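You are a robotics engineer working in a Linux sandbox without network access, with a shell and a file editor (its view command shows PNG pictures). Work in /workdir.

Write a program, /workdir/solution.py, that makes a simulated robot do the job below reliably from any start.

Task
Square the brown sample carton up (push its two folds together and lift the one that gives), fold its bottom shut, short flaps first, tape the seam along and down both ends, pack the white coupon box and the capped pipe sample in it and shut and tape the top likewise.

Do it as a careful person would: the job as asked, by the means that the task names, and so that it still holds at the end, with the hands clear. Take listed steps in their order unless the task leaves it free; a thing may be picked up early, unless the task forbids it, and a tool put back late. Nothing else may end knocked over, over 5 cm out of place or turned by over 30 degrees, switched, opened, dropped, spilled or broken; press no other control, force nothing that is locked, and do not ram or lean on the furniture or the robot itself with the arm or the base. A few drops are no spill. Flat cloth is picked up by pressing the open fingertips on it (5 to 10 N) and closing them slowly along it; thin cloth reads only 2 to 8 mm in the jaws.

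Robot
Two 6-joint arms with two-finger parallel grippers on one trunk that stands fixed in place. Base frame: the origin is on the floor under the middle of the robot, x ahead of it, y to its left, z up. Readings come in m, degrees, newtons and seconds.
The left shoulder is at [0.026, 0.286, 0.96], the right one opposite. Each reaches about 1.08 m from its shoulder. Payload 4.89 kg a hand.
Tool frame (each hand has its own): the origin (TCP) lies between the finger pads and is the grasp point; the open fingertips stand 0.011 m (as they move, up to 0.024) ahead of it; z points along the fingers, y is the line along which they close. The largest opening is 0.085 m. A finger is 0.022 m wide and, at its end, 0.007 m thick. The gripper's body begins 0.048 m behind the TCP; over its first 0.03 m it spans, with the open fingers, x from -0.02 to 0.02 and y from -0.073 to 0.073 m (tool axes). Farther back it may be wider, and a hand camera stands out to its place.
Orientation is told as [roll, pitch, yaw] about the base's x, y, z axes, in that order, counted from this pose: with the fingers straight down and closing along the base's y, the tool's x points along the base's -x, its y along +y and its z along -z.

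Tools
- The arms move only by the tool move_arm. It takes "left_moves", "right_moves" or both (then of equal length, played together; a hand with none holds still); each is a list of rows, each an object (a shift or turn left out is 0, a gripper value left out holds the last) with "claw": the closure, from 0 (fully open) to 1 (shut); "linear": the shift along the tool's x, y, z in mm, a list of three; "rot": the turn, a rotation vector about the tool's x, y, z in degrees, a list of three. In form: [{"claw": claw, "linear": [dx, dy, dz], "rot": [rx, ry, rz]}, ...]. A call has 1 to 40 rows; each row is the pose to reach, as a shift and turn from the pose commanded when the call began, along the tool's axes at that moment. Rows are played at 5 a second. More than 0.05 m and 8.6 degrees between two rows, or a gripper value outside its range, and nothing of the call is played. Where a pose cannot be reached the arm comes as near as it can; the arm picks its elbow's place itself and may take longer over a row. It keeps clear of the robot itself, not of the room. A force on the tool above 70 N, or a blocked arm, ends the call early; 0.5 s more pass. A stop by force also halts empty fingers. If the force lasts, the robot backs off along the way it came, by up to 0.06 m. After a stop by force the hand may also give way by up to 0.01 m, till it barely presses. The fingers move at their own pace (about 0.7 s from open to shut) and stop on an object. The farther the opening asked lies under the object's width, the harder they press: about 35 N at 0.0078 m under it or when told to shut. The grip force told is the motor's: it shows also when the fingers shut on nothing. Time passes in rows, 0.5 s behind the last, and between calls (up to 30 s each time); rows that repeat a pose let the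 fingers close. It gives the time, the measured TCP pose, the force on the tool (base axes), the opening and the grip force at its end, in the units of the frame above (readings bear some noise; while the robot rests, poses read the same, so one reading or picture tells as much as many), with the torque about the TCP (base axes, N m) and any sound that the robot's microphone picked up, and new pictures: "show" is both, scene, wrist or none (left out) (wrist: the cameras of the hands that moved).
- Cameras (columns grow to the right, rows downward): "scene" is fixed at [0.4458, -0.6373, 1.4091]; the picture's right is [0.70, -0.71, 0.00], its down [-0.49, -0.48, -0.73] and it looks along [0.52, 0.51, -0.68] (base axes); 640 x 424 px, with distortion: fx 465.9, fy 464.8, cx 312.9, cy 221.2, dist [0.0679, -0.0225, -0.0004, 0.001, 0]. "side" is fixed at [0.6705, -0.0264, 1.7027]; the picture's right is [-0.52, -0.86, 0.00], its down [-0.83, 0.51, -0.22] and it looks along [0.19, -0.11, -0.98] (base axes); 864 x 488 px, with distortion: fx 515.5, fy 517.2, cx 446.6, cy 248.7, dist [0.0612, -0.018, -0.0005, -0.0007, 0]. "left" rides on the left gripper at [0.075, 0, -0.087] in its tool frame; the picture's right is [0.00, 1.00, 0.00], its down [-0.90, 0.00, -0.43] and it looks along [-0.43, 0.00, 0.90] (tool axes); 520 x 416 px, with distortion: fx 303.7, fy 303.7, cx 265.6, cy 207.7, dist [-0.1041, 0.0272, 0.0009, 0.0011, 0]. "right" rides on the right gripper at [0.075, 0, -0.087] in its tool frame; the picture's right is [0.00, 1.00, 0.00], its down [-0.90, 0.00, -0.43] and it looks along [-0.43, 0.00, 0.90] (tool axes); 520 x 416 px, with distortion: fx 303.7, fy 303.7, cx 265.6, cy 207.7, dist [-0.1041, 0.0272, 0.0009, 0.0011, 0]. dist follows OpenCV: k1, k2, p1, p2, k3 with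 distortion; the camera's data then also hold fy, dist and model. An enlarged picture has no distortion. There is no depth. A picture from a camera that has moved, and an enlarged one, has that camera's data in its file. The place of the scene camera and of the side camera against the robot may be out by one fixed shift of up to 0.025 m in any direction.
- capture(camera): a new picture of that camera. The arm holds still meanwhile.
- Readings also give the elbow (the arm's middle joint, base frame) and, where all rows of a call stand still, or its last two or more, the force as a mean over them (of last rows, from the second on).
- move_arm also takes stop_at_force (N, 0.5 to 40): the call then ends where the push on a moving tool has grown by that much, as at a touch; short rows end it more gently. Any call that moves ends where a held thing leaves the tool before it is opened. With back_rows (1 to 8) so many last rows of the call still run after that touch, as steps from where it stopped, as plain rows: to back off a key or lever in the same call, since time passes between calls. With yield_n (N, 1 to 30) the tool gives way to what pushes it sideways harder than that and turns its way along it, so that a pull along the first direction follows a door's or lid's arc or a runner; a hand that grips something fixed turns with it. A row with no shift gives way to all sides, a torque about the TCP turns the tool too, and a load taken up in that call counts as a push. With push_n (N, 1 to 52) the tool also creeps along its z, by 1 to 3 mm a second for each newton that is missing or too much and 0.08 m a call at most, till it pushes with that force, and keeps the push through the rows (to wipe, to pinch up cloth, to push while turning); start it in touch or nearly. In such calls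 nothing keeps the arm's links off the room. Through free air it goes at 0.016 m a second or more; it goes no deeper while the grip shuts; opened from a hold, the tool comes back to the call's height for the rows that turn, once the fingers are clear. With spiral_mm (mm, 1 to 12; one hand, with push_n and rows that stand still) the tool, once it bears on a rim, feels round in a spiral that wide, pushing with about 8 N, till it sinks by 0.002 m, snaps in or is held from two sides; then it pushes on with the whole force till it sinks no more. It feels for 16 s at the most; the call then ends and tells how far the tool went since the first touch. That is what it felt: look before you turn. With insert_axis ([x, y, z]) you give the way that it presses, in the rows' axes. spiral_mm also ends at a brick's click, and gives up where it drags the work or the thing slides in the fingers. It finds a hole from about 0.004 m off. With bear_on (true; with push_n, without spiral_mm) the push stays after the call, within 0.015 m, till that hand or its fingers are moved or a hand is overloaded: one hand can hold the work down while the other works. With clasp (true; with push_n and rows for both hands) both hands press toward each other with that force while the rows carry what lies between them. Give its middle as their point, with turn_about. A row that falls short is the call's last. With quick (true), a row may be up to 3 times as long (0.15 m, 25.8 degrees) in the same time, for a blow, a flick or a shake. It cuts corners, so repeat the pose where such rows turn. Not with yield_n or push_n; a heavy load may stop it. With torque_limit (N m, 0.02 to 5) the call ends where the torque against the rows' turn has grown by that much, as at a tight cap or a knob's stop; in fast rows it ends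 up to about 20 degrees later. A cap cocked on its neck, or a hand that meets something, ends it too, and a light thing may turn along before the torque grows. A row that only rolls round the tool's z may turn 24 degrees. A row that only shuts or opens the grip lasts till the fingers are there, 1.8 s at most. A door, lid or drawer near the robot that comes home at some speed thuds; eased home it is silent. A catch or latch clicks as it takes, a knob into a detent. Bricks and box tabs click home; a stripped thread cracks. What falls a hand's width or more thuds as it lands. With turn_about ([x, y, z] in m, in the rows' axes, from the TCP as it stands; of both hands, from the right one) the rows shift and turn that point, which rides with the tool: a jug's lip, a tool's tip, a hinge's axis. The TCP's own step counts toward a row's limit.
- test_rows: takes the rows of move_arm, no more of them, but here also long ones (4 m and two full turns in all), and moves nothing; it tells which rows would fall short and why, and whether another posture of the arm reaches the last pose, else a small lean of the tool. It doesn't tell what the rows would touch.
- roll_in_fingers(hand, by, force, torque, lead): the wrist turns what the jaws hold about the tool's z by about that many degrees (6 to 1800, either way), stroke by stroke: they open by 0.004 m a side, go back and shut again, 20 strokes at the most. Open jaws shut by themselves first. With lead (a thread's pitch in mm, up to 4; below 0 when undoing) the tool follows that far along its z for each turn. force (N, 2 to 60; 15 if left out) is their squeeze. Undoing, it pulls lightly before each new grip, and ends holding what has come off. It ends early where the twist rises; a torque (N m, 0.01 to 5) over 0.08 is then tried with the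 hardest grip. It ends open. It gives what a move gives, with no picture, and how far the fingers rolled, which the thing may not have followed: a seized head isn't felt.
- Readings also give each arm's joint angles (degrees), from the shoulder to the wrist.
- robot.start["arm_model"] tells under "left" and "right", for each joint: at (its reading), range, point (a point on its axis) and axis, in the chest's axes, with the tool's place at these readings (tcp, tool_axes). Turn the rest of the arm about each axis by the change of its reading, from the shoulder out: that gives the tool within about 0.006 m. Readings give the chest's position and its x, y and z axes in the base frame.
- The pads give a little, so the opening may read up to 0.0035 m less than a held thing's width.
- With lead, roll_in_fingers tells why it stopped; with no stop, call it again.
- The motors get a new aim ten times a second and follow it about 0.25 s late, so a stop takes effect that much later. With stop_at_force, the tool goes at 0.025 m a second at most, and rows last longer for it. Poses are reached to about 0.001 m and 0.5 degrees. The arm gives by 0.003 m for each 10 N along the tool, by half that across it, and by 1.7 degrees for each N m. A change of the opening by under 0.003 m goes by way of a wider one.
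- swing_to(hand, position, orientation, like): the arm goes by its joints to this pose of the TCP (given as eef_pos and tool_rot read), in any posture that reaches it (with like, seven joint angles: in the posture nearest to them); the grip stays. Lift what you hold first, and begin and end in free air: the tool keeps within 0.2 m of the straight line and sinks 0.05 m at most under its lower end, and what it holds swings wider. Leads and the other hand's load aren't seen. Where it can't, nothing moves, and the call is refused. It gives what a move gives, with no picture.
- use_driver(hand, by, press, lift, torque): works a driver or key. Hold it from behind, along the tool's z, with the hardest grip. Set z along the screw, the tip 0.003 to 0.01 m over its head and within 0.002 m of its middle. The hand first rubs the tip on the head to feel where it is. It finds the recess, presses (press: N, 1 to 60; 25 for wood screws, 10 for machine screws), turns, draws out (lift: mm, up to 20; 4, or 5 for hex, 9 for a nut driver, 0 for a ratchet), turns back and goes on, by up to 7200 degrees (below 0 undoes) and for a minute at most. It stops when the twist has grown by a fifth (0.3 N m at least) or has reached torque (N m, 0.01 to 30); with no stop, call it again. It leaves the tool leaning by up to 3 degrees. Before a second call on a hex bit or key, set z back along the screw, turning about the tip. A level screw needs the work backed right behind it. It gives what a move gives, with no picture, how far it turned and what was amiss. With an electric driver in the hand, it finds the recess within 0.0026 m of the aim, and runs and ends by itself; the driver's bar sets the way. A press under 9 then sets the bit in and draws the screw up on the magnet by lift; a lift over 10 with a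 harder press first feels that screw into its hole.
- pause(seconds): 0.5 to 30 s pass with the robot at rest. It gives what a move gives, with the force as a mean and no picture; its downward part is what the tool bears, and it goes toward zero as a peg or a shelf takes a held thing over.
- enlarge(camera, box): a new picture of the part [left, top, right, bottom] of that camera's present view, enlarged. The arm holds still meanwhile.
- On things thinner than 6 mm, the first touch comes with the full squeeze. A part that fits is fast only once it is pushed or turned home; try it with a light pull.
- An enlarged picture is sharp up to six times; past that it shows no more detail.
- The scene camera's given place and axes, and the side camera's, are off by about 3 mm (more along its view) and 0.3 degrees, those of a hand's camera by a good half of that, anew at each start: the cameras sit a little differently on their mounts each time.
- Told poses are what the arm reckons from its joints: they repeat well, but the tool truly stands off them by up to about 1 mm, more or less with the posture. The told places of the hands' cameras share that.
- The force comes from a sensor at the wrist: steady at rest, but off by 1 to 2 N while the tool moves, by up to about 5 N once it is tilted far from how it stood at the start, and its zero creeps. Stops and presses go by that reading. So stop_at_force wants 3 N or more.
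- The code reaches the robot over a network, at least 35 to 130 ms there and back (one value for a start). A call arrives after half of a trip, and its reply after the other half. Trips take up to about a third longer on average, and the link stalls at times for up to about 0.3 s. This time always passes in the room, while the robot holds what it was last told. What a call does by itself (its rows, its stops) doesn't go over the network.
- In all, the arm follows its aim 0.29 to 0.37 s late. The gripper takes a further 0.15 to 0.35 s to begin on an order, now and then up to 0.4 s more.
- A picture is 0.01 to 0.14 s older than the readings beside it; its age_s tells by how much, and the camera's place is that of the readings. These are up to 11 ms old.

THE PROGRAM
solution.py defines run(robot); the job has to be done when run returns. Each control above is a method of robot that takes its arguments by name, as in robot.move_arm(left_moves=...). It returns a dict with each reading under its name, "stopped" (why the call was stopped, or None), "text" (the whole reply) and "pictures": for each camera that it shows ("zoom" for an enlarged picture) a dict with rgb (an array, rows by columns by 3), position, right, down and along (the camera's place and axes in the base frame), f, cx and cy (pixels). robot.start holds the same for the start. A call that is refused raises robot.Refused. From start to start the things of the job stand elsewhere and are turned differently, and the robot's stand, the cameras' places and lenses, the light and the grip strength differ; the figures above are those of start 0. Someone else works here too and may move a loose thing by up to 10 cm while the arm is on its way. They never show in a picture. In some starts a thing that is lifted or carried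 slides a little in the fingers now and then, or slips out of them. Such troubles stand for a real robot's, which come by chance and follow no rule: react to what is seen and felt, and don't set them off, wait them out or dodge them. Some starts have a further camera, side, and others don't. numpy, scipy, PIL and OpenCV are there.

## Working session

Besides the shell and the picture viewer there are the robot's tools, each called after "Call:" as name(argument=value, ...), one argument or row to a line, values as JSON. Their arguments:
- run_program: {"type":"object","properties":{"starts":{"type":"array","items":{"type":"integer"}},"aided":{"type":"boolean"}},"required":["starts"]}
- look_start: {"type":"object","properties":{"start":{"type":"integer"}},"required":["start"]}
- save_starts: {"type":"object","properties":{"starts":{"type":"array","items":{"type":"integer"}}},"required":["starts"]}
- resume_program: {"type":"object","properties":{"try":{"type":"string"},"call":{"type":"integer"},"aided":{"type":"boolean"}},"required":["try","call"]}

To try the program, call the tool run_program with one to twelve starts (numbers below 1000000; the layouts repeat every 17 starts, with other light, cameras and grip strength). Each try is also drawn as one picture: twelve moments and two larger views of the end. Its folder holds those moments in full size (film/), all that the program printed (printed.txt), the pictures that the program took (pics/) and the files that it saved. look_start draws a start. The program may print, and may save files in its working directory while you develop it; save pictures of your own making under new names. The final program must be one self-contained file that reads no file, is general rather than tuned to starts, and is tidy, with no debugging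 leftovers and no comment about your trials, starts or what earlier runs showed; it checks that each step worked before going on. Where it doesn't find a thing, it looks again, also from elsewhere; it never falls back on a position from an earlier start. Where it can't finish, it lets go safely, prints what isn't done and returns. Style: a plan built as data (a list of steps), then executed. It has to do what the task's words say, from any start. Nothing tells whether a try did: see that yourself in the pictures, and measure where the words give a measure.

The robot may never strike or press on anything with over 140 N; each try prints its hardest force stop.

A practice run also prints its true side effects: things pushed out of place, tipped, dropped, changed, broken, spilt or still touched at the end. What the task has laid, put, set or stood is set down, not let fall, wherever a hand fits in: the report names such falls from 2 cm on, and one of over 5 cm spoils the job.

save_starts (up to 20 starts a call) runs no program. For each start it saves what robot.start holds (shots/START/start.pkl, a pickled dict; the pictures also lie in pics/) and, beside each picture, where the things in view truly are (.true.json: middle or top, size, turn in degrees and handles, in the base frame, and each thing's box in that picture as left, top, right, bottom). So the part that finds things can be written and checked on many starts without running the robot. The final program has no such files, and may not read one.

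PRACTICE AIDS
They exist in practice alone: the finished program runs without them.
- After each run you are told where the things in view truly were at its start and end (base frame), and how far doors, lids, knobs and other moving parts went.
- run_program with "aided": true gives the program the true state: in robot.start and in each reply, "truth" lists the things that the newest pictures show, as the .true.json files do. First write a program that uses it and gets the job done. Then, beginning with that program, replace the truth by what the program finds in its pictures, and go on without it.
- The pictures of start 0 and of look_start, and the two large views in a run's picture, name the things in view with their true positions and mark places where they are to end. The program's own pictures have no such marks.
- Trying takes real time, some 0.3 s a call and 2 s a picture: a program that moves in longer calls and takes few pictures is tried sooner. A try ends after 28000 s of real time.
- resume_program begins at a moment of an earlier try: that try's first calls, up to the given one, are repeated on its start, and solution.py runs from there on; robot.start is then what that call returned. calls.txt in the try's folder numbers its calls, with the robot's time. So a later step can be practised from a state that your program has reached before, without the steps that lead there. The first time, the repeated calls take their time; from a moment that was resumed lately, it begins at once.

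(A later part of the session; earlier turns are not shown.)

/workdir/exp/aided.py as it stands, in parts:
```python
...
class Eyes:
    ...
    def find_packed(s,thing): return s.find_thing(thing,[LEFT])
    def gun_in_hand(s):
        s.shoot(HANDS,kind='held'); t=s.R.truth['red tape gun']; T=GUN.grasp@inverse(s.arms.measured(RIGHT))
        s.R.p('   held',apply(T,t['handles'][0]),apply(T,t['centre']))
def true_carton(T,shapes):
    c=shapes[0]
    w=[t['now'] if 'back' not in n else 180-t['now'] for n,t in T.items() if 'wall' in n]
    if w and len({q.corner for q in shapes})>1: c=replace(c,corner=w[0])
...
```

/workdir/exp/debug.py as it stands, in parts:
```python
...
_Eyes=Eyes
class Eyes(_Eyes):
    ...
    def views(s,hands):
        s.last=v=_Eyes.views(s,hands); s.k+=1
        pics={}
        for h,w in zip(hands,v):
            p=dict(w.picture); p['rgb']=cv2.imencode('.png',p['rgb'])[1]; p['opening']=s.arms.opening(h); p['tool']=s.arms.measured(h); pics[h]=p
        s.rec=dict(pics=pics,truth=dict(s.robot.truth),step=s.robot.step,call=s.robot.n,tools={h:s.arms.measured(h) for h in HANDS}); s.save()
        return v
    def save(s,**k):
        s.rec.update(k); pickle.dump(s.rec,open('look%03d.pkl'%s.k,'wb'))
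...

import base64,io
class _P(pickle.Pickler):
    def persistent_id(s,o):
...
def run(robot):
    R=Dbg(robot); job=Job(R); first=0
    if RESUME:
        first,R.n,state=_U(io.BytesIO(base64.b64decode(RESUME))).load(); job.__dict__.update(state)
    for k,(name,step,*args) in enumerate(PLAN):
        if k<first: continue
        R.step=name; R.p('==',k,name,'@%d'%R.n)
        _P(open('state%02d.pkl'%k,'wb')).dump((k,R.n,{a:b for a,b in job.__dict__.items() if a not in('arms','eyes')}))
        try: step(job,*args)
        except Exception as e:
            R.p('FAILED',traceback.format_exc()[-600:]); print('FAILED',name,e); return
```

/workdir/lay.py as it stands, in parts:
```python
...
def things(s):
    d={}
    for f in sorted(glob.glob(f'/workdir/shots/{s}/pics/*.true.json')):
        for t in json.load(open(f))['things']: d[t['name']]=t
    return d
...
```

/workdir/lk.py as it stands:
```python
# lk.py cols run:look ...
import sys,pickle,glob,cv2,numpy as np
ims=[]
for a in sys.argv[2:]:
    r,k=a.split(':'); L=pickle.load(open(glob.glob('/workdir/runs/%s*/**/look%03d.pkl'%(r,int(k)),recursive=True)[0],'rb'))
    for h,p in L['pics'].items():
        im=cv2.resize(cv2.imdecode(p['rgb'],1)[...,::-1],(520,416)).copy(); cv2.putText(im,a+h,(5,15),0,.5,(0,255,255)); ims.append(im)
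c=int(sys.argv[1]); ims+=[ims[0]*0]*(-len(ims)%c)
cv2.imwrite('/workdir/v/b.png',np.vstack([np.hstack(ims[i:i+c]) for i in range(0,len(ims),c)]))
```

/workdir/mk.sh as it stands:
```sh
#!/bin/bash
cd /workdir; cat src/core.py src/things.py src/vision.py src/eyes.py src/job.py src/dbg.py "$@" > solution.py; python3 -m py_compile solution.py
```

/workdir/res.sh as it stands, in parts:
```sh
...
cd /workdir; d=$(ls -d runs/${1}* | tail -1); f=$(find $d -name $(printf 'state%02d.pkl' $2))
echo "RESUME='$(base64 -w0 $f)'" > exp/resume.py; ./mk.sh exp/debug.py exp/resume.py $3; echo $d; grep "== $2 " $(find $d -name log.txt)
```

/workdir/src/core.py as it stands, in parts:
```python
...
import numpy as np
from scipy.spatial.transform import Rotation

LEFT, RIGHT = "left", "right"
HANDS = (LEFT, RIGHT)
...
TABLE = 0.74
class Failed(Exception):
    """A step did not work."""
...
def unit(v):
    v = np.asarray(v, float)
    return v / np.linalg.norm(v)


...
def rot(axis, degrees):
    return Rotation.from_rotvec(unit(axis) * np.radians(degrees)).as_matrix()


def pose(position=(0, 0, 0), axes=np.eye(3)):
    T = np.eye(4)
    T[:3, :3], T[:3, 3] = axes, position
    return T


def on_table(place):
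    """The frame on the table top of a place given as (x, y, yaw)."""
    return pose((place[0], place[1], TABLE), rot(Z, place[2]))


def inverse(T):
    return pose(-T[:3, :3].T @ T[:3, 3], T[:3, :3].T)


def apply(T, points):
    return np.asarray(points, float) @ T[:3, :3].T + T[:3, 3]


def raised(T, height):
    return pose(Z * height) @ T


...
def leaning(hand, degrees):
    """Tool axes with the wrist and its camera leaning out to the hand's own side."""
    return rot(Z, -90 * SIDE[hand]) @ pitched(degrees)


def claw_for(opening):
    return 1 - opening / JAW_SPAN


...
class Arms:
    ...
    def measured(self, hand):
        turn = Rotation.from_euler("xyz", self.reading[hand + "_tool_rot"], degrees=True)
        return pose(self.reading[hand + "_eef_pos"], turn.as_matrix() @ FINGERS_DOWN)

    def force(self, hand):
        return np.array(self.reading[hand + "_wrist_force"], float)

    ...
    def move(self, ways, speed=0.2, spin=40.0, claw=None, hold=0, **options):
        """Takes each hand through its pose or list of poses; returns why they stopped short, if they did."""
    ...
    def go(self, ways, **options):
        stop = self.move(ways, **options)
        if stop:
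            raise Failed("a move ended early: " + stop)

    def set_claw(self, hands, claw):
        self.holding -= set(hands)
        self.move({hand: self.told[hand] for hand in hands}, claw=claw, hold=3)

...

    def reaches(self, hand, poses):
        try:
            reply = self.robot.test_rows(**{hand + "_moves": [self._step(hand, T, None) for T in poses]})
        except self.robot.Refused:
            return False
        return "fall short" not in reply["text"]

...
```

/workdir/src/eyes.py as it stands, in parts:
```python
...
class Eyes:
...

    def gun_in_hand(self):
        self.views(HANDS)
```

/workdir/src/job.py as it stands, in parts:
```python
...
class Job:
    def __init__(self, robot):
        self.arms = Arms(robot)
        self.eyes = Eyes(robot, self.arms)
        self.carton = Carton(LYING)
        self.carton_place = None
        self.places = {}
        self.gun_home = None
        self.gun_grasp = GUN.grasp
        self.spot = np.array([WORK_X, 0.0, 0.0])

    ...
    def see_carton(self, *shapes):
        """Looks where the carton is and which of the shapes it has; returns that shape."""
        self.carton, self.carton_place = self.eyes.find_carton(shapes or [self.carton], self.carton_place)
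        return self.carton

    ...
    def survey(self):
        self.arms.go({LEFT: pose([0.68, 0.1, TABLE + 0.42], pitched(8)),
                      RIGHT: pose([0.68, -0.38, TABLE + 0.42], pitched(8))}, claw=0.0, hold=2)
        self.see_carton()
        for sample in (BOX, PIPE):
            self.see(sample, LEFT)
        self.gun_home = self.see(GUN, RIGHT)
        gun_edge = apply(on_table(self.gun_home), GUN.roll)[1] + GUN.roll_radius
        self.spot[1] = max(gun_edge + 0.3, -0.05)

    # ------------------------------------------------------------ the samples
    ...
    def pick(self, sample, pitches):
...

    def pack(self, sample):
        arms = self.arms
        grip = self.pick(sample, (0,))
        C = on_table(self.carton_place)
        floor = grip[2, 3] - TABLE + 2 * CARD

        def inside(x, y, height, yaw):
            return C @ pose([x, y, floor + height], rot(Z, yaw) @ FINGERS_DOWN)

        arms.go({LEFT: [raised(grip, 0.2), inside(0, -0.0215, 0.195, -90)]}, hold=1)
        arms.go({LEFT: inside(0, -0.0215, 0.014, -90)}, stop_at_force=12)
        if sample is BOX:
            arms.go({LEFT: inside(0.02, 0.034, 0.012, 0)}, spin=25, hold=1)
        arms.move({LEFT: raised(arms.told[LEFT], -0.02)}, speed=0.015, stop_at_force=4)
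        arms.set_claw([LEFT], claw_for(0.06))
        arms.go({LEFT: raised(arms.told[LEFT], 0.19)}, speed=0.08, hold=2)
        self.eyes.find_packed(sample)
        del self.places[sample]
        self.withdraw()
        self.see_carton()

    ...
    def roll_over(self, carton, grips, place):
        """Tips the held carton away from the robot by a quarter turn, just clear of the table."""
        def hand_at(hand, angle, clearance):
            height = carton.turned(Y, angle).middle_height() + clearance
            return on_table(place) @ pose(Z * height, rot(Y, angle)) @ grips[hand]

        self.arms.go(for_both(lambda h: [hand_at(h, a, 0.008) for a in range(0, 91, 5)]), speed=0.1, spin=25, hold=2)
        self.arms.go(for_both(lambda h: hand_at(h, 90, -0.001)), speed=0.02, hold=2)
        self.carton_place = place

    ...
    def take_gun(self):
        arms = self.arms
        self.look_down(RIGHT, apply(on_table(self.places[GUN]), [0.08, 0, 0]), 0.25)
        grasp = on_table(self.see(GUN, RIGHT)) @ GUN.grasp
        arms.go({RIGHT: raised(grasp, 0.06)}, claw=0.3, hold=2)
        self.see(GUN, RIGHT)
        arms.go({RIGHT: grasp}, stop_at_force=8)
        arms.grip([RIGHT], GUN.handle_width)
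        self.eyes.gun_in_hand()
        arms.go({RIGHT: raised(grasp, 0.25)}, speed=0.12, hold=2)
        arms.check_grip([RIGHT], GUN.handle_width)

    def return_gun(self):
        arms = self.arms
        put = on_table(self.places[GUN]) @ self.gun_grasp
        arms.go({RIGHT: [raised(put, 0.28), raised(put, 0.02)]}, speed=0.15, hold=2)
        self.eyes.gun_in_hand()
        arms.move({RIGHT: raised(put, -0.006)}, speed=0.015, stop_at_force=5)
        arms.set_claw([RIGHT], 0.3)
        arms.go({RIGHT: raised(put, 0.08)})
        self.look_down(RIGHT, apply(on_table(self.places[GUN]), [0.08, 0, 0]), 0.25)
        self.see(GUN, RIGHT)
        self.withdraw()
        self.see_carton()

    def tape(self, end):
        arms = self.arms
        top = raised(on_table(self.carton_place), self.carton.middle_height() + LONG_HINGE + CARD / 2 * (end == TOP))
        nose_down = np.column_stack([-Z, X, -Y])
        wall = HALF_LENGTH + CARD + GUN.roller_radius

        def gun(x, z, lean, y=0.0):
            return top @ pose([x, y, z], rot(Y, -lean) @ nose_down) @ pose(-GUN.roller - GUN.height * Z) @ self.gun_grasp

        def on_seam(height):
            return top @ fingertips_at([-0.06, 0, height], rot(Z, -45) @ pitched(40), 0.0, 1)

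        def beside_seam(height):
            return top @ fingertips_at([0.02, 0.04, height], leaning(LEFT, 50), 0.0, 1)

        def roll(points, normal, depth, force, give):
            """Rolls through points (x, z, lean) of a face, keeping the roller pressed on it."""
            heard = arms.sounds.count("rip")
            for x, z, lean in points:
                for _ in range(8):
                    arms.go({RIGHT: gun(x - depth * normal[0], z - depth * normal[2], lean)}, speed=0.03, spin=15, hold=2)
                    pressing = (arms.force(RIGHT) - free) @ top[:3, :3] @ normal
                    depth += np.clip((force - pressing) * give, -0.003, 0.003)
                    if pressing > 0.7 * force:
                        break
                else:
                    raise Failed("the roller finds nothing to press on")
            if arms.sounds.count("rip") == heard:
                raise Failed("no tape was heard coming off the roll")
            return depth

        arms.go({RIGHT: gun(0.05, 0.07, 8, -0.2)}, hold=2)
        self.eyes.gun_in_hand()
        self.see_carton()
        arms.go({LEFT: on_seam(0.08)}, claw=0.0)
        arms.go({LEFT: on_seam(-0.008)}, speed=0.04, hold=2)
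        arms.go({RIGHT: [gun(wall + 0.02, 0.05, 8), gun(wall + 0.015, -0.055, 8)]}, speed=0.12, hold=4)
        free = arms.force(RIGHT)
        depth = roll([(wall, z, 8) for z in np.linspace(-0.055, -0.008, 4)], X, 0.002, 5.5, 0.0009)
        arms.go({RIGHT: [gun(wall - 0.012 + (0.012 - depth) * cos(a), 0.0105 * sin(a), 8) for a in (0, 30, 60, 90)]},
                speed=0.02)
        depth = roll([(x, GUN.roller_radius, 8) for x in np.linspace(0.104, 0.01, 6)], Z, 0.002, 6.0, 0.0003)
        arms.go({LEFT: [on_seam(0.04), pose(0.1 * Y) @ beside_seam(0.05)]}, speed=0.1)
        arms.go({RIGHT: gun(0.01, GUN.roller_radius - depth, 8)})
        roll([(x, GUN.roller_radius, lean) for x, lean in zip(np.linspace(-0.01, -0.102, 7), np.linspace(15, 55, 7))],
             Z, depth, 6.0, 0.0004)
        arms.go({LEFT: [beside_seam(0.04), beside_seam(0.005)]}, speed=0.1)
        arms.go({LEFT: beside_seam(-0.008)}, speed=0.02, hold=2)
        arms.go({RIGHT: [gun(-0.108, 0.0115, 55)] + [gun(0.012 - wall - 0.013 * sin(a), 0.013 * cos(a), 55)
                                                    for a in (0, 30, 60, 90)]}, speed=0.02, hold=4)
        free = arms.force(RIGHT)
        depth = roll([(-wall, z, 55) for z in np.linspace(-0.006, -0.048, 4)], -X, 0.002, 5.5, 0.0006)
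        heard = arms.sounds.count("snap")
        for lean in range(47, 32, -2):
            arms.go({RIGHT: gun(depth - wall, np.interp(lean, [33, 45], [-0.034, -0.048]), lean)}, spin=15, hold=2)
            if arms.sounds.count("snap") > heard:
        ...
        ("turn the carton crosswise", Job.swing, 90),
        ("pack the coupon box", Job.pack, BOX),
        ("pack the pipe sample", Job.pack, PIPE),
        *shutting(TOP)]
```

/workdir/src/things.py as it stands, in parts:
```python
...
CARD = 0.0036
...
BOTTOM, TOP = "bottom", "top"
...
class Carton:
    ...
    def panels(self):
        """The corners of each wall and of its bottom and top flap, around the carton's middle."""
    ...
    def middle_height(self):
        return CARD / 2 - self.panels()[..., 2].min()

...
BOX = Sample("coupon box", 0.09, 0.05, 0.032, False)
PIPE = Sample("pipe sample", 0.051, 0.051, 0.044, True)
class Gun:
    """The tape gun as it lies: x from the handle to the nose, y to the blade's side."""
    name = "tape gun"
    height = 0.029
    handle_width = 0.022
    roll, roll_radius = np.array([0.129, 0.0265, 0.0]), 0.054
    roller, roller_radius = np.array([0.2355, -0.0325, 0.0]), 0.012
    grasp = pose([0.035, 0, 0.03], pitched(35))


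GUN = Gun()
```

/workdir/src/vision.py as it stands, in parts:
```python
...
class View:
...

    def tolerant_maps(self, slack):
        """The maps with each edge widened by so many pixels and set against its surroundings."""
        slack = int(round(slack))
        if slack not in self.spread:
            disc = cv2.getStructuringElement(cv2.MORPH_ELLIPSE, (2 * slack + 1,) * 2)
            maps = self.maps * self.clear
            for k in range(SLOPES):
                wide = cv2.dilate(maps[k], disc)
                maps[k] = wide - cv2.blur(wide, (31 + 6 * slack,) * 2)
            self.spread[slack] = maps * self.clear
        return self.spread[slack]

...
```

```bash
cd /workdir && python3 - <<'EOF'
def sub(f,*pairs):
    s=open(f).read()
    for a,b in pairs:
        assert a in s,a
        s=s.replace(a,b)
    open(f,'w').write(s)
sub('src/core.py',("from scipy.spatial","from scipy.optimize import least_squares\nfrom scipy.spatial"),
("""    def reaches(self""",'''    def press_down(self, hand, at_height, force):
        """Lowers the fingers, from just over a surface, until they bear on it with that force."""
        free, height = self.force(hand)[2], -0.007
        for _ in range(5):
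            self.go({hand: at_height(height)}, speed=0.04, hold=2)
            missing = force - (self.force(hand)[2] - free)
            if abs(missing) < 3:
                return
            height -= np.clip(missing * 0.0006, -0.006, 0.006)
        raise Failed(f"the {hand} fingers find nothing firm to press on")

    def reaches(self'''))
sub('src/things.py',("""        return CARD / 2 - self.panels()[..., 2].min()""","""        return max(CARD / 2 * abs(unit(np.cross(b - a, d - a))[2]) - min(a[2], b[2], c[2], d[2])
                   for a, b, c, d in self.panels())"""),
("    handle_width = 0.022\n","    handle_width = 0.022\n    handle, handle_half_size, handle_rounding = np.array([0.003, 0, 0.032]), np.array([0.065, 0.011, 0.017]), 0.007\n"))
sub('src/eyes.py',("""    def gun_in_hand(self):
        self.views(HANDS)
""",'''    def gun_in_hand(self):
        """The right hand's pose on the gun, from the outline of the handle in its own camera."""
        view, = self.views([RIGHT])
        rays = view.red_outline(300)
        camera = inverse(self.arms.measured(RIGHT)) @ view.camera
        depths = np.geomspace(0.012, 0.2, 120)

        def grasp(shift):
            return pose(GUN.grasp[:3, 3] + shift[:3] / 1000, rot(Y, shift[3]) @ GUN.grasp[:3, :3])

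        def misses(shift):
            points = apply(grasp(shift) @ camera, rays[:, None] * depths[:, None])
            beyond = abs(points - GUN.handle) - GUN.handle_half_size + GUN.handle_rounding
            distance = np.linalg.norm(np.maximum(beyond, 0), axis=2) + np.minimum(beyond.max(axis=2), 0)
            return ((distance - GUN.handle_rounding) / depths).min(axis=1) * view.picture["f"]

        fit = least_squares(misses, np.zeros(4), loss="soft_l1")
        fit = least_squares(misses, fit.x, loss="cauchy", f_scale=1.5)
        self.fit = fit
        return grasp(fit.x * [1, 0, 1, 1])
'''))
sub('src/vision.py',("    def tolerant_maps(",'''    def red_outline(self, last_row):
        """Rays, in the camera's frame, along the edge of the largest red patch."""
        p = self.picture
        r, g, b = np.log(cv2.GaussianBlur(p["rgb"].astype(np.float32), (0, 0), 1) + 15).transpose(2, 0, 1)
        red = cv2.morphologyEx(((r - g > 0.45) & (g - b < 0.45)).astype(np.uint8), cv2.MORPH_OPEN, np.ones((7, 7)))
        patches = cv2.findContours(red, cv2.RETR_EXTERNAL, cv2.CHAIN_APPROX_NONE)[0]
        edge = max(patches, key=cv2.contourArea, default=np.zeros((0, 1, 2)))[::4].astype(float)
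        edge = edge[(edge[:, 0, 1] > 2) & (edge[:, 0, 1] < last_row)]
        if len(edge) < 40:
            raise Failed("the gun's handle does not show in the hand")
        lens = np.array([[p["f"], 0, p["cx"]], [0, p.get("fy", p["f"]), p["cy"]], [0, 0, 1]])
        flat = cv2.undistortPoints(edge, lens, np.array(p.get("dist", np.zeros(5)), float))[:, 0]
        return np.column_stack([flat, np.ones(len(flat))])

    def tolerant_maps('''))
s=open('src/job.py').read()
a=s.index("    def pack(self"); b=s.index("        self.eyes.find_packed")
s=s[:a]+'''    def pack(self, sample, side):
        arms = self.arms
        grip = self.pick(sample, (0,))
        knuckles = pose([0, 0, 0.074])

        def inside(height, tilt):
            axes = rot(Y, -side * tilt) @ leaning(LEFT, 0)
            return on_table(self.carton_place) @ pose(Z * (grip[2, 3] - TABLE + 0.085 + height), axes) @ knuckles

        arms.go({LEFT: [raised(grip, 0.2), inside(0.19, 0)]}, hold=1)
        arms.go({LEFT: [inside(0.05, 0), inside(0.04, 20), inside(0.01, 20)]}, spin=15, stop_at_force=12)
        arms.move({LEFT: inside(-0.01, 20)}, speed=0.012, stop_at_force=4)
        arms.set_claw([LEFT], claw_for(sample.width + 0.01))
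        arms.go({LEFT: [inside(0.012, 17), inside(0.035, 14), inside(0.06, 0), inside(0.19, 0)]}, speed=0.06, hold=2)
'''+s[b:]
open('src/job.py','w').write(s)
sub('src/job.py',("Job.pack, BOX)","Job.pack, BOX, 1)"),("Job.pack, PIPE)","Job.pack, PIPE, -1)"),
("LONG_HINGE + CARD / 2 * (end == TOP))","LONG_HINGE + CARD / 2)"),
("""        self.eyes.gun_in_hand()
        arms.go({RIGHT: raised(grasp, 0.25)}""","""        self.gun_grasp = GUN.grasp
        arms.go({RIGHT: raised(grasp, 0.25)}"""),
("""raised(put, 0.02)]}, speed=0.15, hold=2)
        self.eyes.gun_in_hand()
""","""raised(put, 0.04)]}, speed=0.15, hold=2)
        put = on_table(self.places[GUN]) @ self.eyes.gun_in_hand()
"""),
("""        self.eyes.gun_in_hand()
        self.see_carton()
        arms.go({LEFT: on_seam(0.08)}, claw=0.0)
        arms.go({LEFT: on_seam(-0.008)}, speed=0.04, hold=2)
        arms.go({RIGHT: [gun(wall + 0.02, 0.05, 8), gun(wall + 0.015, -0.055, 8)]}, speed=0.12, hold=4)
""","""        self.see_carton()
        arms.go({LEFT: on_seam(0.08)}, claw=0.0, hold=2)
        arms.press_down(LEFT, on_seam, 24)
        arms.go({RIGHT: gun(wall + 0.02, 0.05, 8)}, speed=0.12, hold=1)
        self.gun_grasp = self.eyes.gun_in_hand()
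        arms.go({RIGHT: gun(wall + 0.015, -0.055, 8)}, speed=0.12, hold=4)
"""),
("[-0.06, 0, height]","[-0.05, 0, height]"),("np.linspace(0.104, 0.01, 6)","np.linspace(0.104, 0.02, 6)"),("gun(0.01, GUN.roller_radius - depth, 8)","gun(0.02, GUN.roller_radius - depth, 8)"),("np.linspace(-0.01, -0.102, 7)","np.linspace(0, -0.102, 7)"),
("0.7 * force","0.8 * force"),("0.002, 5.5,","0.002, 6.5,"),("6.0, 0.000","7.0, 0.000"),
("""beside_seam(0.005)]}, speed=0.1)
        arms.go({LEFT: beside_seam(-0.008)}, speed=0.02, hold=2)""","""beside_seam(0.008)]}, speed=0.1, hold=2)
        arms.press_down(LEFT, beside_seam, 22)"""),
("""hold=2)
        self.eyes.gun_in_hand()
        self.carton =""","""hold=2)
        self.gun_grasp = self.eyes.gun_in_hand()
        self.carton ="""),
("hand_at(h, 90, -0.001)","hand_at(h, 90, 0.001)"))
sub('exp/debug.py',("\nimport base64,io","""    def gun_in_hand(s):
        g=_Eyes.gun_in_hand(s); s.save(kind='held'); t=s.robot.truth.get('red tape gun'); e=None
        if t:
            G=g@inverse(s.arms.measured(RIGHT)); h,c=apply(G,t['handles'][0]),apply(G,t['centre']); e=np.round([h[0]*1000,(h+(c-h)*2.52)[2]*1000-29],1)
        s.robot.p('  look%d held'%s.k,s.fit.x.round(1),'cost %.2f'%(s.fit.cost/len(s.fit.fun)),'err',e); return g
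import base64,io"""),("job.__dict__.update(state)","job.__dict__.update(state); job.arms.holding={h for h in HANDS if robot.start[h+'_gripper_force']>15 and robot.start[h+'_opening']>0.002}"))
open('sub.py','w').write('''def sub(f,*pairs):
    s=open(f).read()
    for a,b in pairs:
        assert a in s,a
        s=s.replace(a,b)
    open(f,'w').write(s)
def between(f,a,b,new):
    s=open(f).read(); i=s.index(a); j=s.index(b,i); open(f,'w').write(s[:i]+new+s[j:])
''')
EOF
./mk.sh exp/debug.py
```

```text
(no output)
```

Call:
run_program(
  starts=[1,3],
  aided=true,
)

```text
start 1: the program ran to its end; ended at 604 s after 256 calls; force stops 0; side effects: sample carton back top is still touched; sample carton front top is still touched; tape gun is still touched; picture: runs/032_start1/film.png
truly, at the start (base frame, m): brown sample carton middle [0.797, -0.136, 0.742], turned -76.0 degrees; white coupon box middle [0.664, 0.089, 0.756], turned -53.0 degrees; brown sample carton inside top [0.753, -0.147, 0.818], turned -76.0 degrees; capped pipe sample middle [0.792, 0.222, 0.762], turned -123.0 degrees; brown sample carton back bottom flap middle [0.748, -0.303, 0.751], turned to 0.0 degrees (shut 90.0, open 0.0); brown sample carton front bottom flap middle [0.711, -0.158, 0.742], turned to 0.0 degrees (shut 90.0, open 0.0); brown sample carton left bottom flap middle [0.706, -0.123, 0.748], turned to 0.0 degrees (shut 90.0, open 0.0); brown sample carton back wall middle [0.834, -0.281, 0.751], turned to 178.0 degrees (shut 90.0, open 0.0); brown sample carton left wall middle [0.788, -0.102, 0.748], turned to 2.0 degrees (shut 90.0, open 0.0)
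truly, at the end (base frame, m): brown sample carton middle [0.737, 0.026, 0.792], turned 1.0 degrees; white coupon box middle [0.731, -0.084, 0.762], turned -179.0 degrees; brown sample carton inside top [0.738, -0.05, 0.748], turned 1.0 degrees; capped pipe sample middle [0.732, -0.01, 0.765], turned 57.0 degrees; brown sample carton left top flap middle [0.665, -0.052, 0.839], turned to 90.0 degrees (shut 90.0, open 0.0); brown sample carton back top flap middle [0.74, -0.089, 0.843], turned to 90.3 degrees (shut 90.0, open 0.0); brown sample carton front top flap middle [0.737, -0.012, 0.843], turned to 90.3 degrees (shut 90.0, open 0.0); brown sample carton left wall middle [0.627, -0.053, 0.792], turned to 89.4 degrees (shut 90.0, open 0.0); red tape gun middle [0.9, 0.011, 1.056], turned 86.0 degrees; brown sample carton back wall middle [0.741, -0.127, 0.792], turned to 90.6 degrees (shut 90.0, open 0.0); brown sample carton left bottom flap middle [0.665, -0.052, 0.745], turned to 89.7 degrees (shut 90.0, open 0.0); brown sample carton right top flap middle [0.813, -0.049, 0.839], turned to 90.0 degrees (shut 90.0, open 0.0); brown sample carton back bottom flap middle [0.74, -0.089, 0.742], turned to 90.0 degrees (shut 90.0, open 0.0); brown sample carton front bottom flap middle [0.737, -0.012, 0.742], turned to 90.0 degrees (shut 90.0, open 0.0); brown sample carton right wall middle [0.851, -0.048, 0.792], turned to 89.4 degrees (shut 90.0, open 0.0); leaflet middle [1.171, -0.104, 0.873], turned -95.0 degrees
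truly, parts that move: brown sample carton back bottom flap turns from 90 (shut) to 0 (open) degrees: 0 at the start, -0.4 to 90.3 on the way, 90 at the end; brown sample carton front bottom flap turns from 90 (shut) to 0 (open) degrees: 0 at the start, 0 to 90.3 on the way, 90 at the end; brown sample carton left bottom flap turns from 90 (shut) to 0 (open) degrees: 0 at the start, -1.6 to 156.7 on the way, 89.7 at the end; brown sample carton back wall turns from 90 (shut) to 0 (open) degrees: 178 at the start, 45 to 178 on the way, 90.6 at the end; brown sample carton left wall turns from 90 (shut) to 0 (open) degrees: 2 at the start, 2 to 135 on the way, 89.4 at the end; brown sample carton left top flap turns from 90 (shut) to 0 (open) degrees: 0 at the start, 0 to 160 on the way, 90 at the end; brown sample carton front top flap turns from 90 (shut) to 0 (open) degrees: 0 at the start, 0 to 90.3 on the way, 90.3 at the end; brown sample carton back top flap turns from 90 (shut) to 0 (open) degrees: 0 at the start, 0 to 90.3 on the way, 90.3 at the end
FAILED tape the top a move ended early: the pose is out of reach

start 3: the program ran to its end; ended at 13 s after 10 calls; force stops 0; side effects: none; picture: runs/032_start3/film.png
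truly, at the start (base frame, m): brown sample carton middle [0.701, -0.291, 0.742], turned -73.0 degrees; white coupon box middle [0.844, -0.059, 0.756], turned 67.0 degrees; brown sample carton inside top [0.658, -0.304, 0.818], turned -73.0 degrees; capped pipe sample middle [0.651, -0.096, 0.762], turned -170.0 degrees; brown sample carton front bottom flap middle [0.616, -0.317, 0.742], turned to 0.0 degrees (shut 90.0, open 0.0); brown sample carton left bottom flap middle [0.609, -0.283, 0.748], turned to 0.0 degrees (shut 90.0, open 0.0); brown sample carton back bottom flap middle [0.66, -0.461, 0.751], turned to 0.0 degrees (shut 90.0, open 0.0); brown sample carton left wall middle [0.69, -0.258, 0.748], turned to 2.0 degrees (shut 90.0, open 0.0); brown sample carton back wall middle [0.745, -0.434, 0.751], turned to 178.0 degrees (shut 90.0, open 0.0); brown sample carton left top flap middle [0.771, -0.233, 0.748], turned to 0.0 degrees (shut 90.0, open 0.0); brown sample carton front top flap middle [0.785, -0.265, 0.742], turned to 0.0 degrees (shut 90.0, open 0.0); brown sample carton back top flap middle [0.83, -0.408, 0.751], turned to 0.0 degrees (shut 90.0, open 0.0)
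truly, at the end (base frame, m): brown sample carton middle [0.701, -0.291, 0.742], turned -73.0 degrees; white coupon box middle [0.844, -0.059, 0.756], turned 67.0 degrees; brown sample carton inside top [0.658, -0.304, 0.818], turned -73.0 degrees; capped pipe sample middle [0.651, -0.096, 0.762], turned -170.0 degrees; brown sample carton back bottom flap middle [0.66, -0.461, 0.751], turned to 0.0 degrees (shut 90.0, open 0.0); brown sample carton back wall middle [0.745, -0.434, 0.751], turned to 178.0 degrees (shut 90.0, open 0.0); brown sample carton front bottom flap middle [0.616, -0.317, 0.742], turned to 0.0 degrees (shut 90.0, open 0.0); brown sample carton left bottom flap middle [0.609, -0.283, 0.748], turned to 0.0 degrees (shut 90.0, open 0.0); brown sample carton left wall middle [0.69, -0.258, 0.748], turned to 2.0 degrees (shut 90.0, open 0.0); brown sample carton back top flap middle [0.83, -0.408, 0.751], turned to 0.0 degrees (shut 90.0, open 0.0); brown sample carton front top flap middle [0.785, -0.265, 0.742], turned to 0.0 degrees (shut 90.0, open 0.0); brown sample carton left top flap middle [0.771, -0.233, 0.748], turned to 0.0 degrees (shut 90.0, open 0.0)
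truly, parts that move: brown sample carton front bottom flap turns from 90 (shut) to 0 (open) degrees: 0 at the start, 0 to 0 on the way, 0 at the end; brown sample carton left bottom flap turns from 90 (shut) to 0 (open) degrees: 0 at the start, 0 to 0 on the way, 0 at the end; brown sample carton back bottom flap turns from 90 (shut) to 0 (open) degrees: 0 at the start, 0 to 0 on the way, 0 at the end; brown sample carton left wall turns from 90 (shut) to 0 (open) degrees: 2 at the start, 2 to 2 on the way, 2 at the end; brown sample carton back wall turns from 90 (shut) to 0 (open) degrees: 178 at the start, 178 to 178 on the way, 178 at the end; brown sample carton left top flap turns from 90 (shut) to 0 (open) degrees: 0 at the start, 0 to 0 on the way, 0 at the end; brown sample carton front top flap turns from 90 (shut) to 0 (open) degrees: 0 at the start, 0 to 0 on the way, 0 at the end; brown sample carton back top flap turns from 90 (shut) to 0 (open) degrees: 0 at the start, 0 to 0 on the way, 0 at the end
FAILED make room the coupon box is out of reach
```

```bash
cd /workdir && ls && wc -l src/*.py exp/debug.py && cat src/core.py src/things.py
```

```text
__pycache__
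exp
geo.py
kin.py
last.sh
lay.py
lg.sh
lk.py
mk.sh
mont.py
montage0.py
old
pics
res.sh
runs
shots
solution.py
src
start0
sub.py
top.py
v
vt.py
  219 src/core.py
   48 src/dbg.py
   58 src/eyes.py
  413 src/job.py
   82 src/things.py
  217 src/vision.py
   53 exp/debug.py
 1090 total
"""Squares up a flat carton, shuts and tapes its bottom, packs two samples, shuts and tapes its top."""
from dataclasses import dataclass, replace
import itertools
import re

import cv2
import numpy as np
from scipy.optimize import least_squares
from scipy.spatial.transform import Rotation

LEFT, RIGHT = "left", "right"
HANDS = (LEFT, RIGHT)
SIDE = {LEFT: 1, RIGHT: -1}
X, Y, Z = np.eye(3)
FINGERS_DOWN = np.diag([-1.0, 1.0, -1.0])
FINGER_HALF_WIDTH = 0.011
JAW_SPAN = 0.085
TABLE = 0.74


class Failed(Exception):
    """A step did not work."""


# ---------------------------------------------------------------- poses

def unit(v):
    v = np.asarray(v, float)
    return v / np.linalg.norm(v)


def sin(degrees):
    return np.sin(np.radians(degrees))


def cos(degrees):
    return np.cos(np.radians(degrees))


def wrap(degrees, period=360.0):
    return (degrees + period / 2) % period - period / 2


def rot(axis, degrees):
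    return Rotation.from_rotvec(unit(axis) * np.radians(degrees)).as_matrix()


def pose(position=(0, 0, 0), axes=np.eye(3)):
    T = np.eye(4)
    T[:3, :3], T[:3, 3] = axes, position
    return T


def on_table(place):
    """The frame on the table top of a place given as (x, y, yaw)."""
    return pose((place[0], place[1], TABLE), rot(Z, place[2]))


def inverse(T):
    return pose(-T[:3, :3].T @ T[:3, 3], T[:3, :3].T)


def apply(T, points):
    return np.asarray(points, float) @ T[:3, :3].T + T[:3, 3]


def raised(T, height):
    return pose(Z * height) @ T


def turn_between(A, B):
    return np.degrees(Rotation.from_matrix(A[:3, :3].T @ B[:3, :3]).as_rotvec())


def blend(A, B, t):
    turn = Rotation.from_rotvec(np.radians(turn_between(A, B)) * t).as_matrix()
    return pose(A[:3, 3] + t * (B[:3, 3] - A[:3, 3]), A[:3, :3] @ turn)


def apart(a, b):
    """The distance between two places on the table."""
    return float(np.hypot(a[0] - b[0], a[1] - b[1]))


def pitched(degrees):
    """Tool axes with the fingers tipped forward from straight down."""
    return rot(Y, -degrees) @ FINGERS_DOWN


def leaning(hand, degrees):
    """Tool axes with the wrist and its camera leaning out to the hand's own side."""
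    return rot(Z, -90 * SIDE[hand]) @ pitched(degrees)


def claw_for(opening):
    return 1 - opening / JAW_SPAN


def fingertip_reach(claw):
    return np.interp(claw, [0, 0.2, 0.4, 0.7, 1], [0.011, 0.0165, 0.0205, 0.0235, 0.024])


def fingertips_at(point, axes, claw, edge=0):
    """The tool pose that brings the fingertips' middle, or an edge (1: on the camera's side), to a point."""
    return pose(np.asarray(point, float) - axes @ [edge * FINGER_HALF_WIDTH, 0, fingertip_reach(claw)], axes)


# ---------------------------------------------------------------- arms

class Arms:
    """Moves the hands through poses given in the base frame."""

    def __init__(self, robot):
        self.robot = robot
        self.reading = robot.start
        self.told = {}
        self.holding = set()
        self.sounds = []
        self.resync(HANDS)

    def measured(self, hand):
        turn = Rotation.from_euler("xyz", self.reading[hand + "_tool_rot"], degrees=True)
        return pose(self.reading[hand + "_eef_pos"], turn.as_matrix() @ FINGERS_DOWN)

    def force(self, hand):
        return np.array(self.reading[hand + "_wrist_force"], float)

    def opening(self, hand):
        return self.reading[hand + "_opening"]

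    def resync(self, hands):
        self.told.update({hand: self.measured(hand) for hand in hands})

    def move(self, ways, speed=0.2, spin=40.0, claw=None, hold=0, **options):
        """Takes each hand through its pose or list of poses; returns why they stopped short, if they did."""
        rows = self._rows(ways, speed, spin)
        rows += [rows[-1]] * hold
        while rows:
            part = list(itertools.takewhile(self._within_half_turn, rows[:40]))
            moves = {hand + "_moves": [self._step(hand, row[hand], claw) for row in part] for hand in ways}
            self.reading = self.robot.move_arm(**moves, **options)
            self.told.update(part[-1])
            text, stop = self.reading["text"], self.reading["stopped"]
            self.sounds += re.findall(r"\w+", " ".join(re.findall(r"heard: (.*)", text)))
            if stop:
                self.resync(HANDS)
                if "left the tool" not in stop or self.holding & set(ways):
                    return stop
                left_at = re.search(r"row (\d+)", text)
                rest = rows[int(left_at[1]) - 1 if left_at else 0:] or rows[-1:]
                rows = self._rows({hand: [row[hand] for row in rest] for hand in ways}, speed, spin)
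                continue
            short = [hand for hand in ways if hand + " hand out of reach" in text]
            if short:
                self.resync(short)
                return "the pose is out of reach"
            rows = rows[len(part):]
        return None

    def go(self, ways, **options):
        stop = self.move(ways, **options)
        if stop:
            raise Failed("a move ended early: " + stop)

    def set_claw(self, hands, claw):
        self.holding -= set(hands)
        self.move({hand: self.told[hand] for hand in hands}, claw=claw, hold=3)

    def grip(self, hands, width):
        """Shuts the fingers on something of that width."""
        self.set_claw(hands, 1.0)
        self.holding |= set(hands)
        self.check_grip(hands, width)

    def check_grip(self, hands, width):
        for hand in hands:
            if not max(0.0015, width - 0.005) < self.opening(hand) < width + 0.005:
                raise Failed(f"the {hand} fingers stand {self.opening(hand):.4f} m apart, not {width:.4f} m")

    def press_down(self, hand, at_height, force):
        """Lowers the fingers, from just over a surface, until they bear on it with that force."""
        free, height = self.force(hand)[2], -0.007
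        for _ in range(5):
            self.go({hand: at_height(height)}, speed=0.04, hold=2)
            missing = force - (self.force(hand)[2] - free)
            if abs(missing) < 3:
                return
            height -= np.clip(missing * 0.0006, -0.006, 0.006)
        raise Failed(f"the {hand} fingers find nothing firm to press on")

    def reaches(self, hand, poses):
        try:
            reply = self.robot.test_rows(**{hand + "_moves": [self._step(hand, T, None) for T in poses]})
        except self.robot.Refused:
            return False
        return "fall short" not in reply["text"]

    def _rows(self, ways, speed, spin):
        ways = {hand: [self.told[hand], *np.reshape(way, (-1, 4, 4))] for hand, way in ways.items()}
        rows = []
        for k in range(max(map(len, ways.values())) - 1):
            legs = {hand: (way[min(k, len(way) - 1)], way[min(k + 1, len(way) - 1)]) for hand, way in ways.items()}
            seconds = max(max(np.linalg.norm(B[:3, 3] - A[:3, 3]) / speed, np.linalg.norm(turn_between(A, B)) / spin)
                          for A, B in legs.values())
            count = max(1, int(np.ceil(5 * seconds - 1e-6)))
            rows += [{hand: blend(A, B, (i + 1) / count) for hand, (A, B) in legs.items()} for i in range(count)]
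        return rows

    def _within_half_turn(self, row):
        return all(np.linalg.norm(turn_between(self.told[hand], T)) < 165 for hand, T in row.items())

    def _step(self, hand, T, claw):
        step = {"linear": ((inverse(self.told[hand]) @ T)[:3, 3] * 1000).tolist(),
                "rot": turn_between(self.told[hand], T).tolist()}
        if claw is not None:
            step["claw"] = float(claw)
        return step


# ---------------------------------------------------------------- the things of the job

CARD = 0.0036
HALF_LENGTH, HALF_WIDTH = 0.11, 0.075
SHORT_HINGE, LONG_HINGE, FLAP = 0.047, 0.0505, 0.075
BOTTOM, TOP = "bottom", "top"
OPEN, HALF_SHUT, SHUT = 0.0, 50.0, 90.0
FLAT, SQUARE = 2.0, 90.0
LYING = np.column_stack([Y, Z, X])


@dataclass(frozen=True, eq=False)
class Carton:
    """The carton's shape. Its own x runs along the seams, its z from the bottom to the top.

    attitude: its own axes in the frame of its place on the table
    corner: the angle between two walls at the folds
    bottom, top: how far the short and the long flaps of that end are folded in
    """
    attitude: np.ndarray
    corner: float = FLAT
    bottom: tuple = (OPEN, OPEN)
    top: tuple = (OPEN, OPEN)
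    name = "carton"

    def panels(self):
        """The corners of each wall and of its bottom and top flap, around the carton's middle."""
        slant = HALF_WIDTH * np.array([-cos(self.corner), sin(self.corner), 0])
        posts = [i * HALF_LENGTH * X + j * slant for i, j in ((-1, -1), (1, -1), (1, 1), (-1, 1))]
        panels = []
        for k in range(4):
            is_long = k % 2 == 0
            along = unit(posts[(k + 1) % 4] - posts[k])
            out = np.cross(along, Z)
            a, b = posts[k] + out * CARD / 2, posts[(k + 1) % 4] + out * CARD / 2
            hinge = Z * (LONG_HINGE if is_long else SHORT_HINGE)
            slot = along * (0.002 if is_long else 0.004)
            panels.append([a - hinge, b - hinge, b + hinge, a + hinge])
            for sign, folds in ((-1, self.bottom), (1, self.top)):
                flap = FLAP * (sign * Z * cos(folds[is_long]) - out * sin(folds[is_long]))
                c, d = a + slot + sign * hinge, b - slot + sign * hinge
                panels.append([c, d, d + flap, c + flap])
        return np.array(panels) @ self.attitude.T

    def middle_height(self):
        return max(CARD / 2 * abs(unit(np.cross(b - a, d - a))[2]) - min(a[2], b[2], c[2], d[2])
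                   for a, b, c, d in self.panels())

    def turned(self, axis, degrees):
        return replace(self, attitude=rot(axis, degrees) @ self.attitude)

    def folded(self, end, short, long):
        return replace(self, **{end: (short, long)})


@dataclass(frozen=True)
class Sample:
    name: str
    length: float
    width: float
    height: float
    is_round: bool


BOX = Sample("coupon box", 0.09, 0.05, 0.032, False)
PIPE = Sample("pipe sample", 0.051, 0.051, 0.044, True)


class Gun:
    """The tape gun as it lies: x from the handle to the nose, y to the blade's side."""
    name = "tape gun"
    height = 0.029
    handle_width = 0.022
    handle, handle_half_size, handle_rounding = np.array([0.003, 0, 0.032]), np.array([0.065, 0.011, 0.017]), 0.007
    roll, roll_radius = np.array([0.129, 0.0265, 0.0]), 0.054
    roller, roller_radius = np.array([0.2355, -0.0325, 0.0]), 0.012
    grasp = pose([0.035, 0, 0.03], pitched(35))


GUN = Gun()
```

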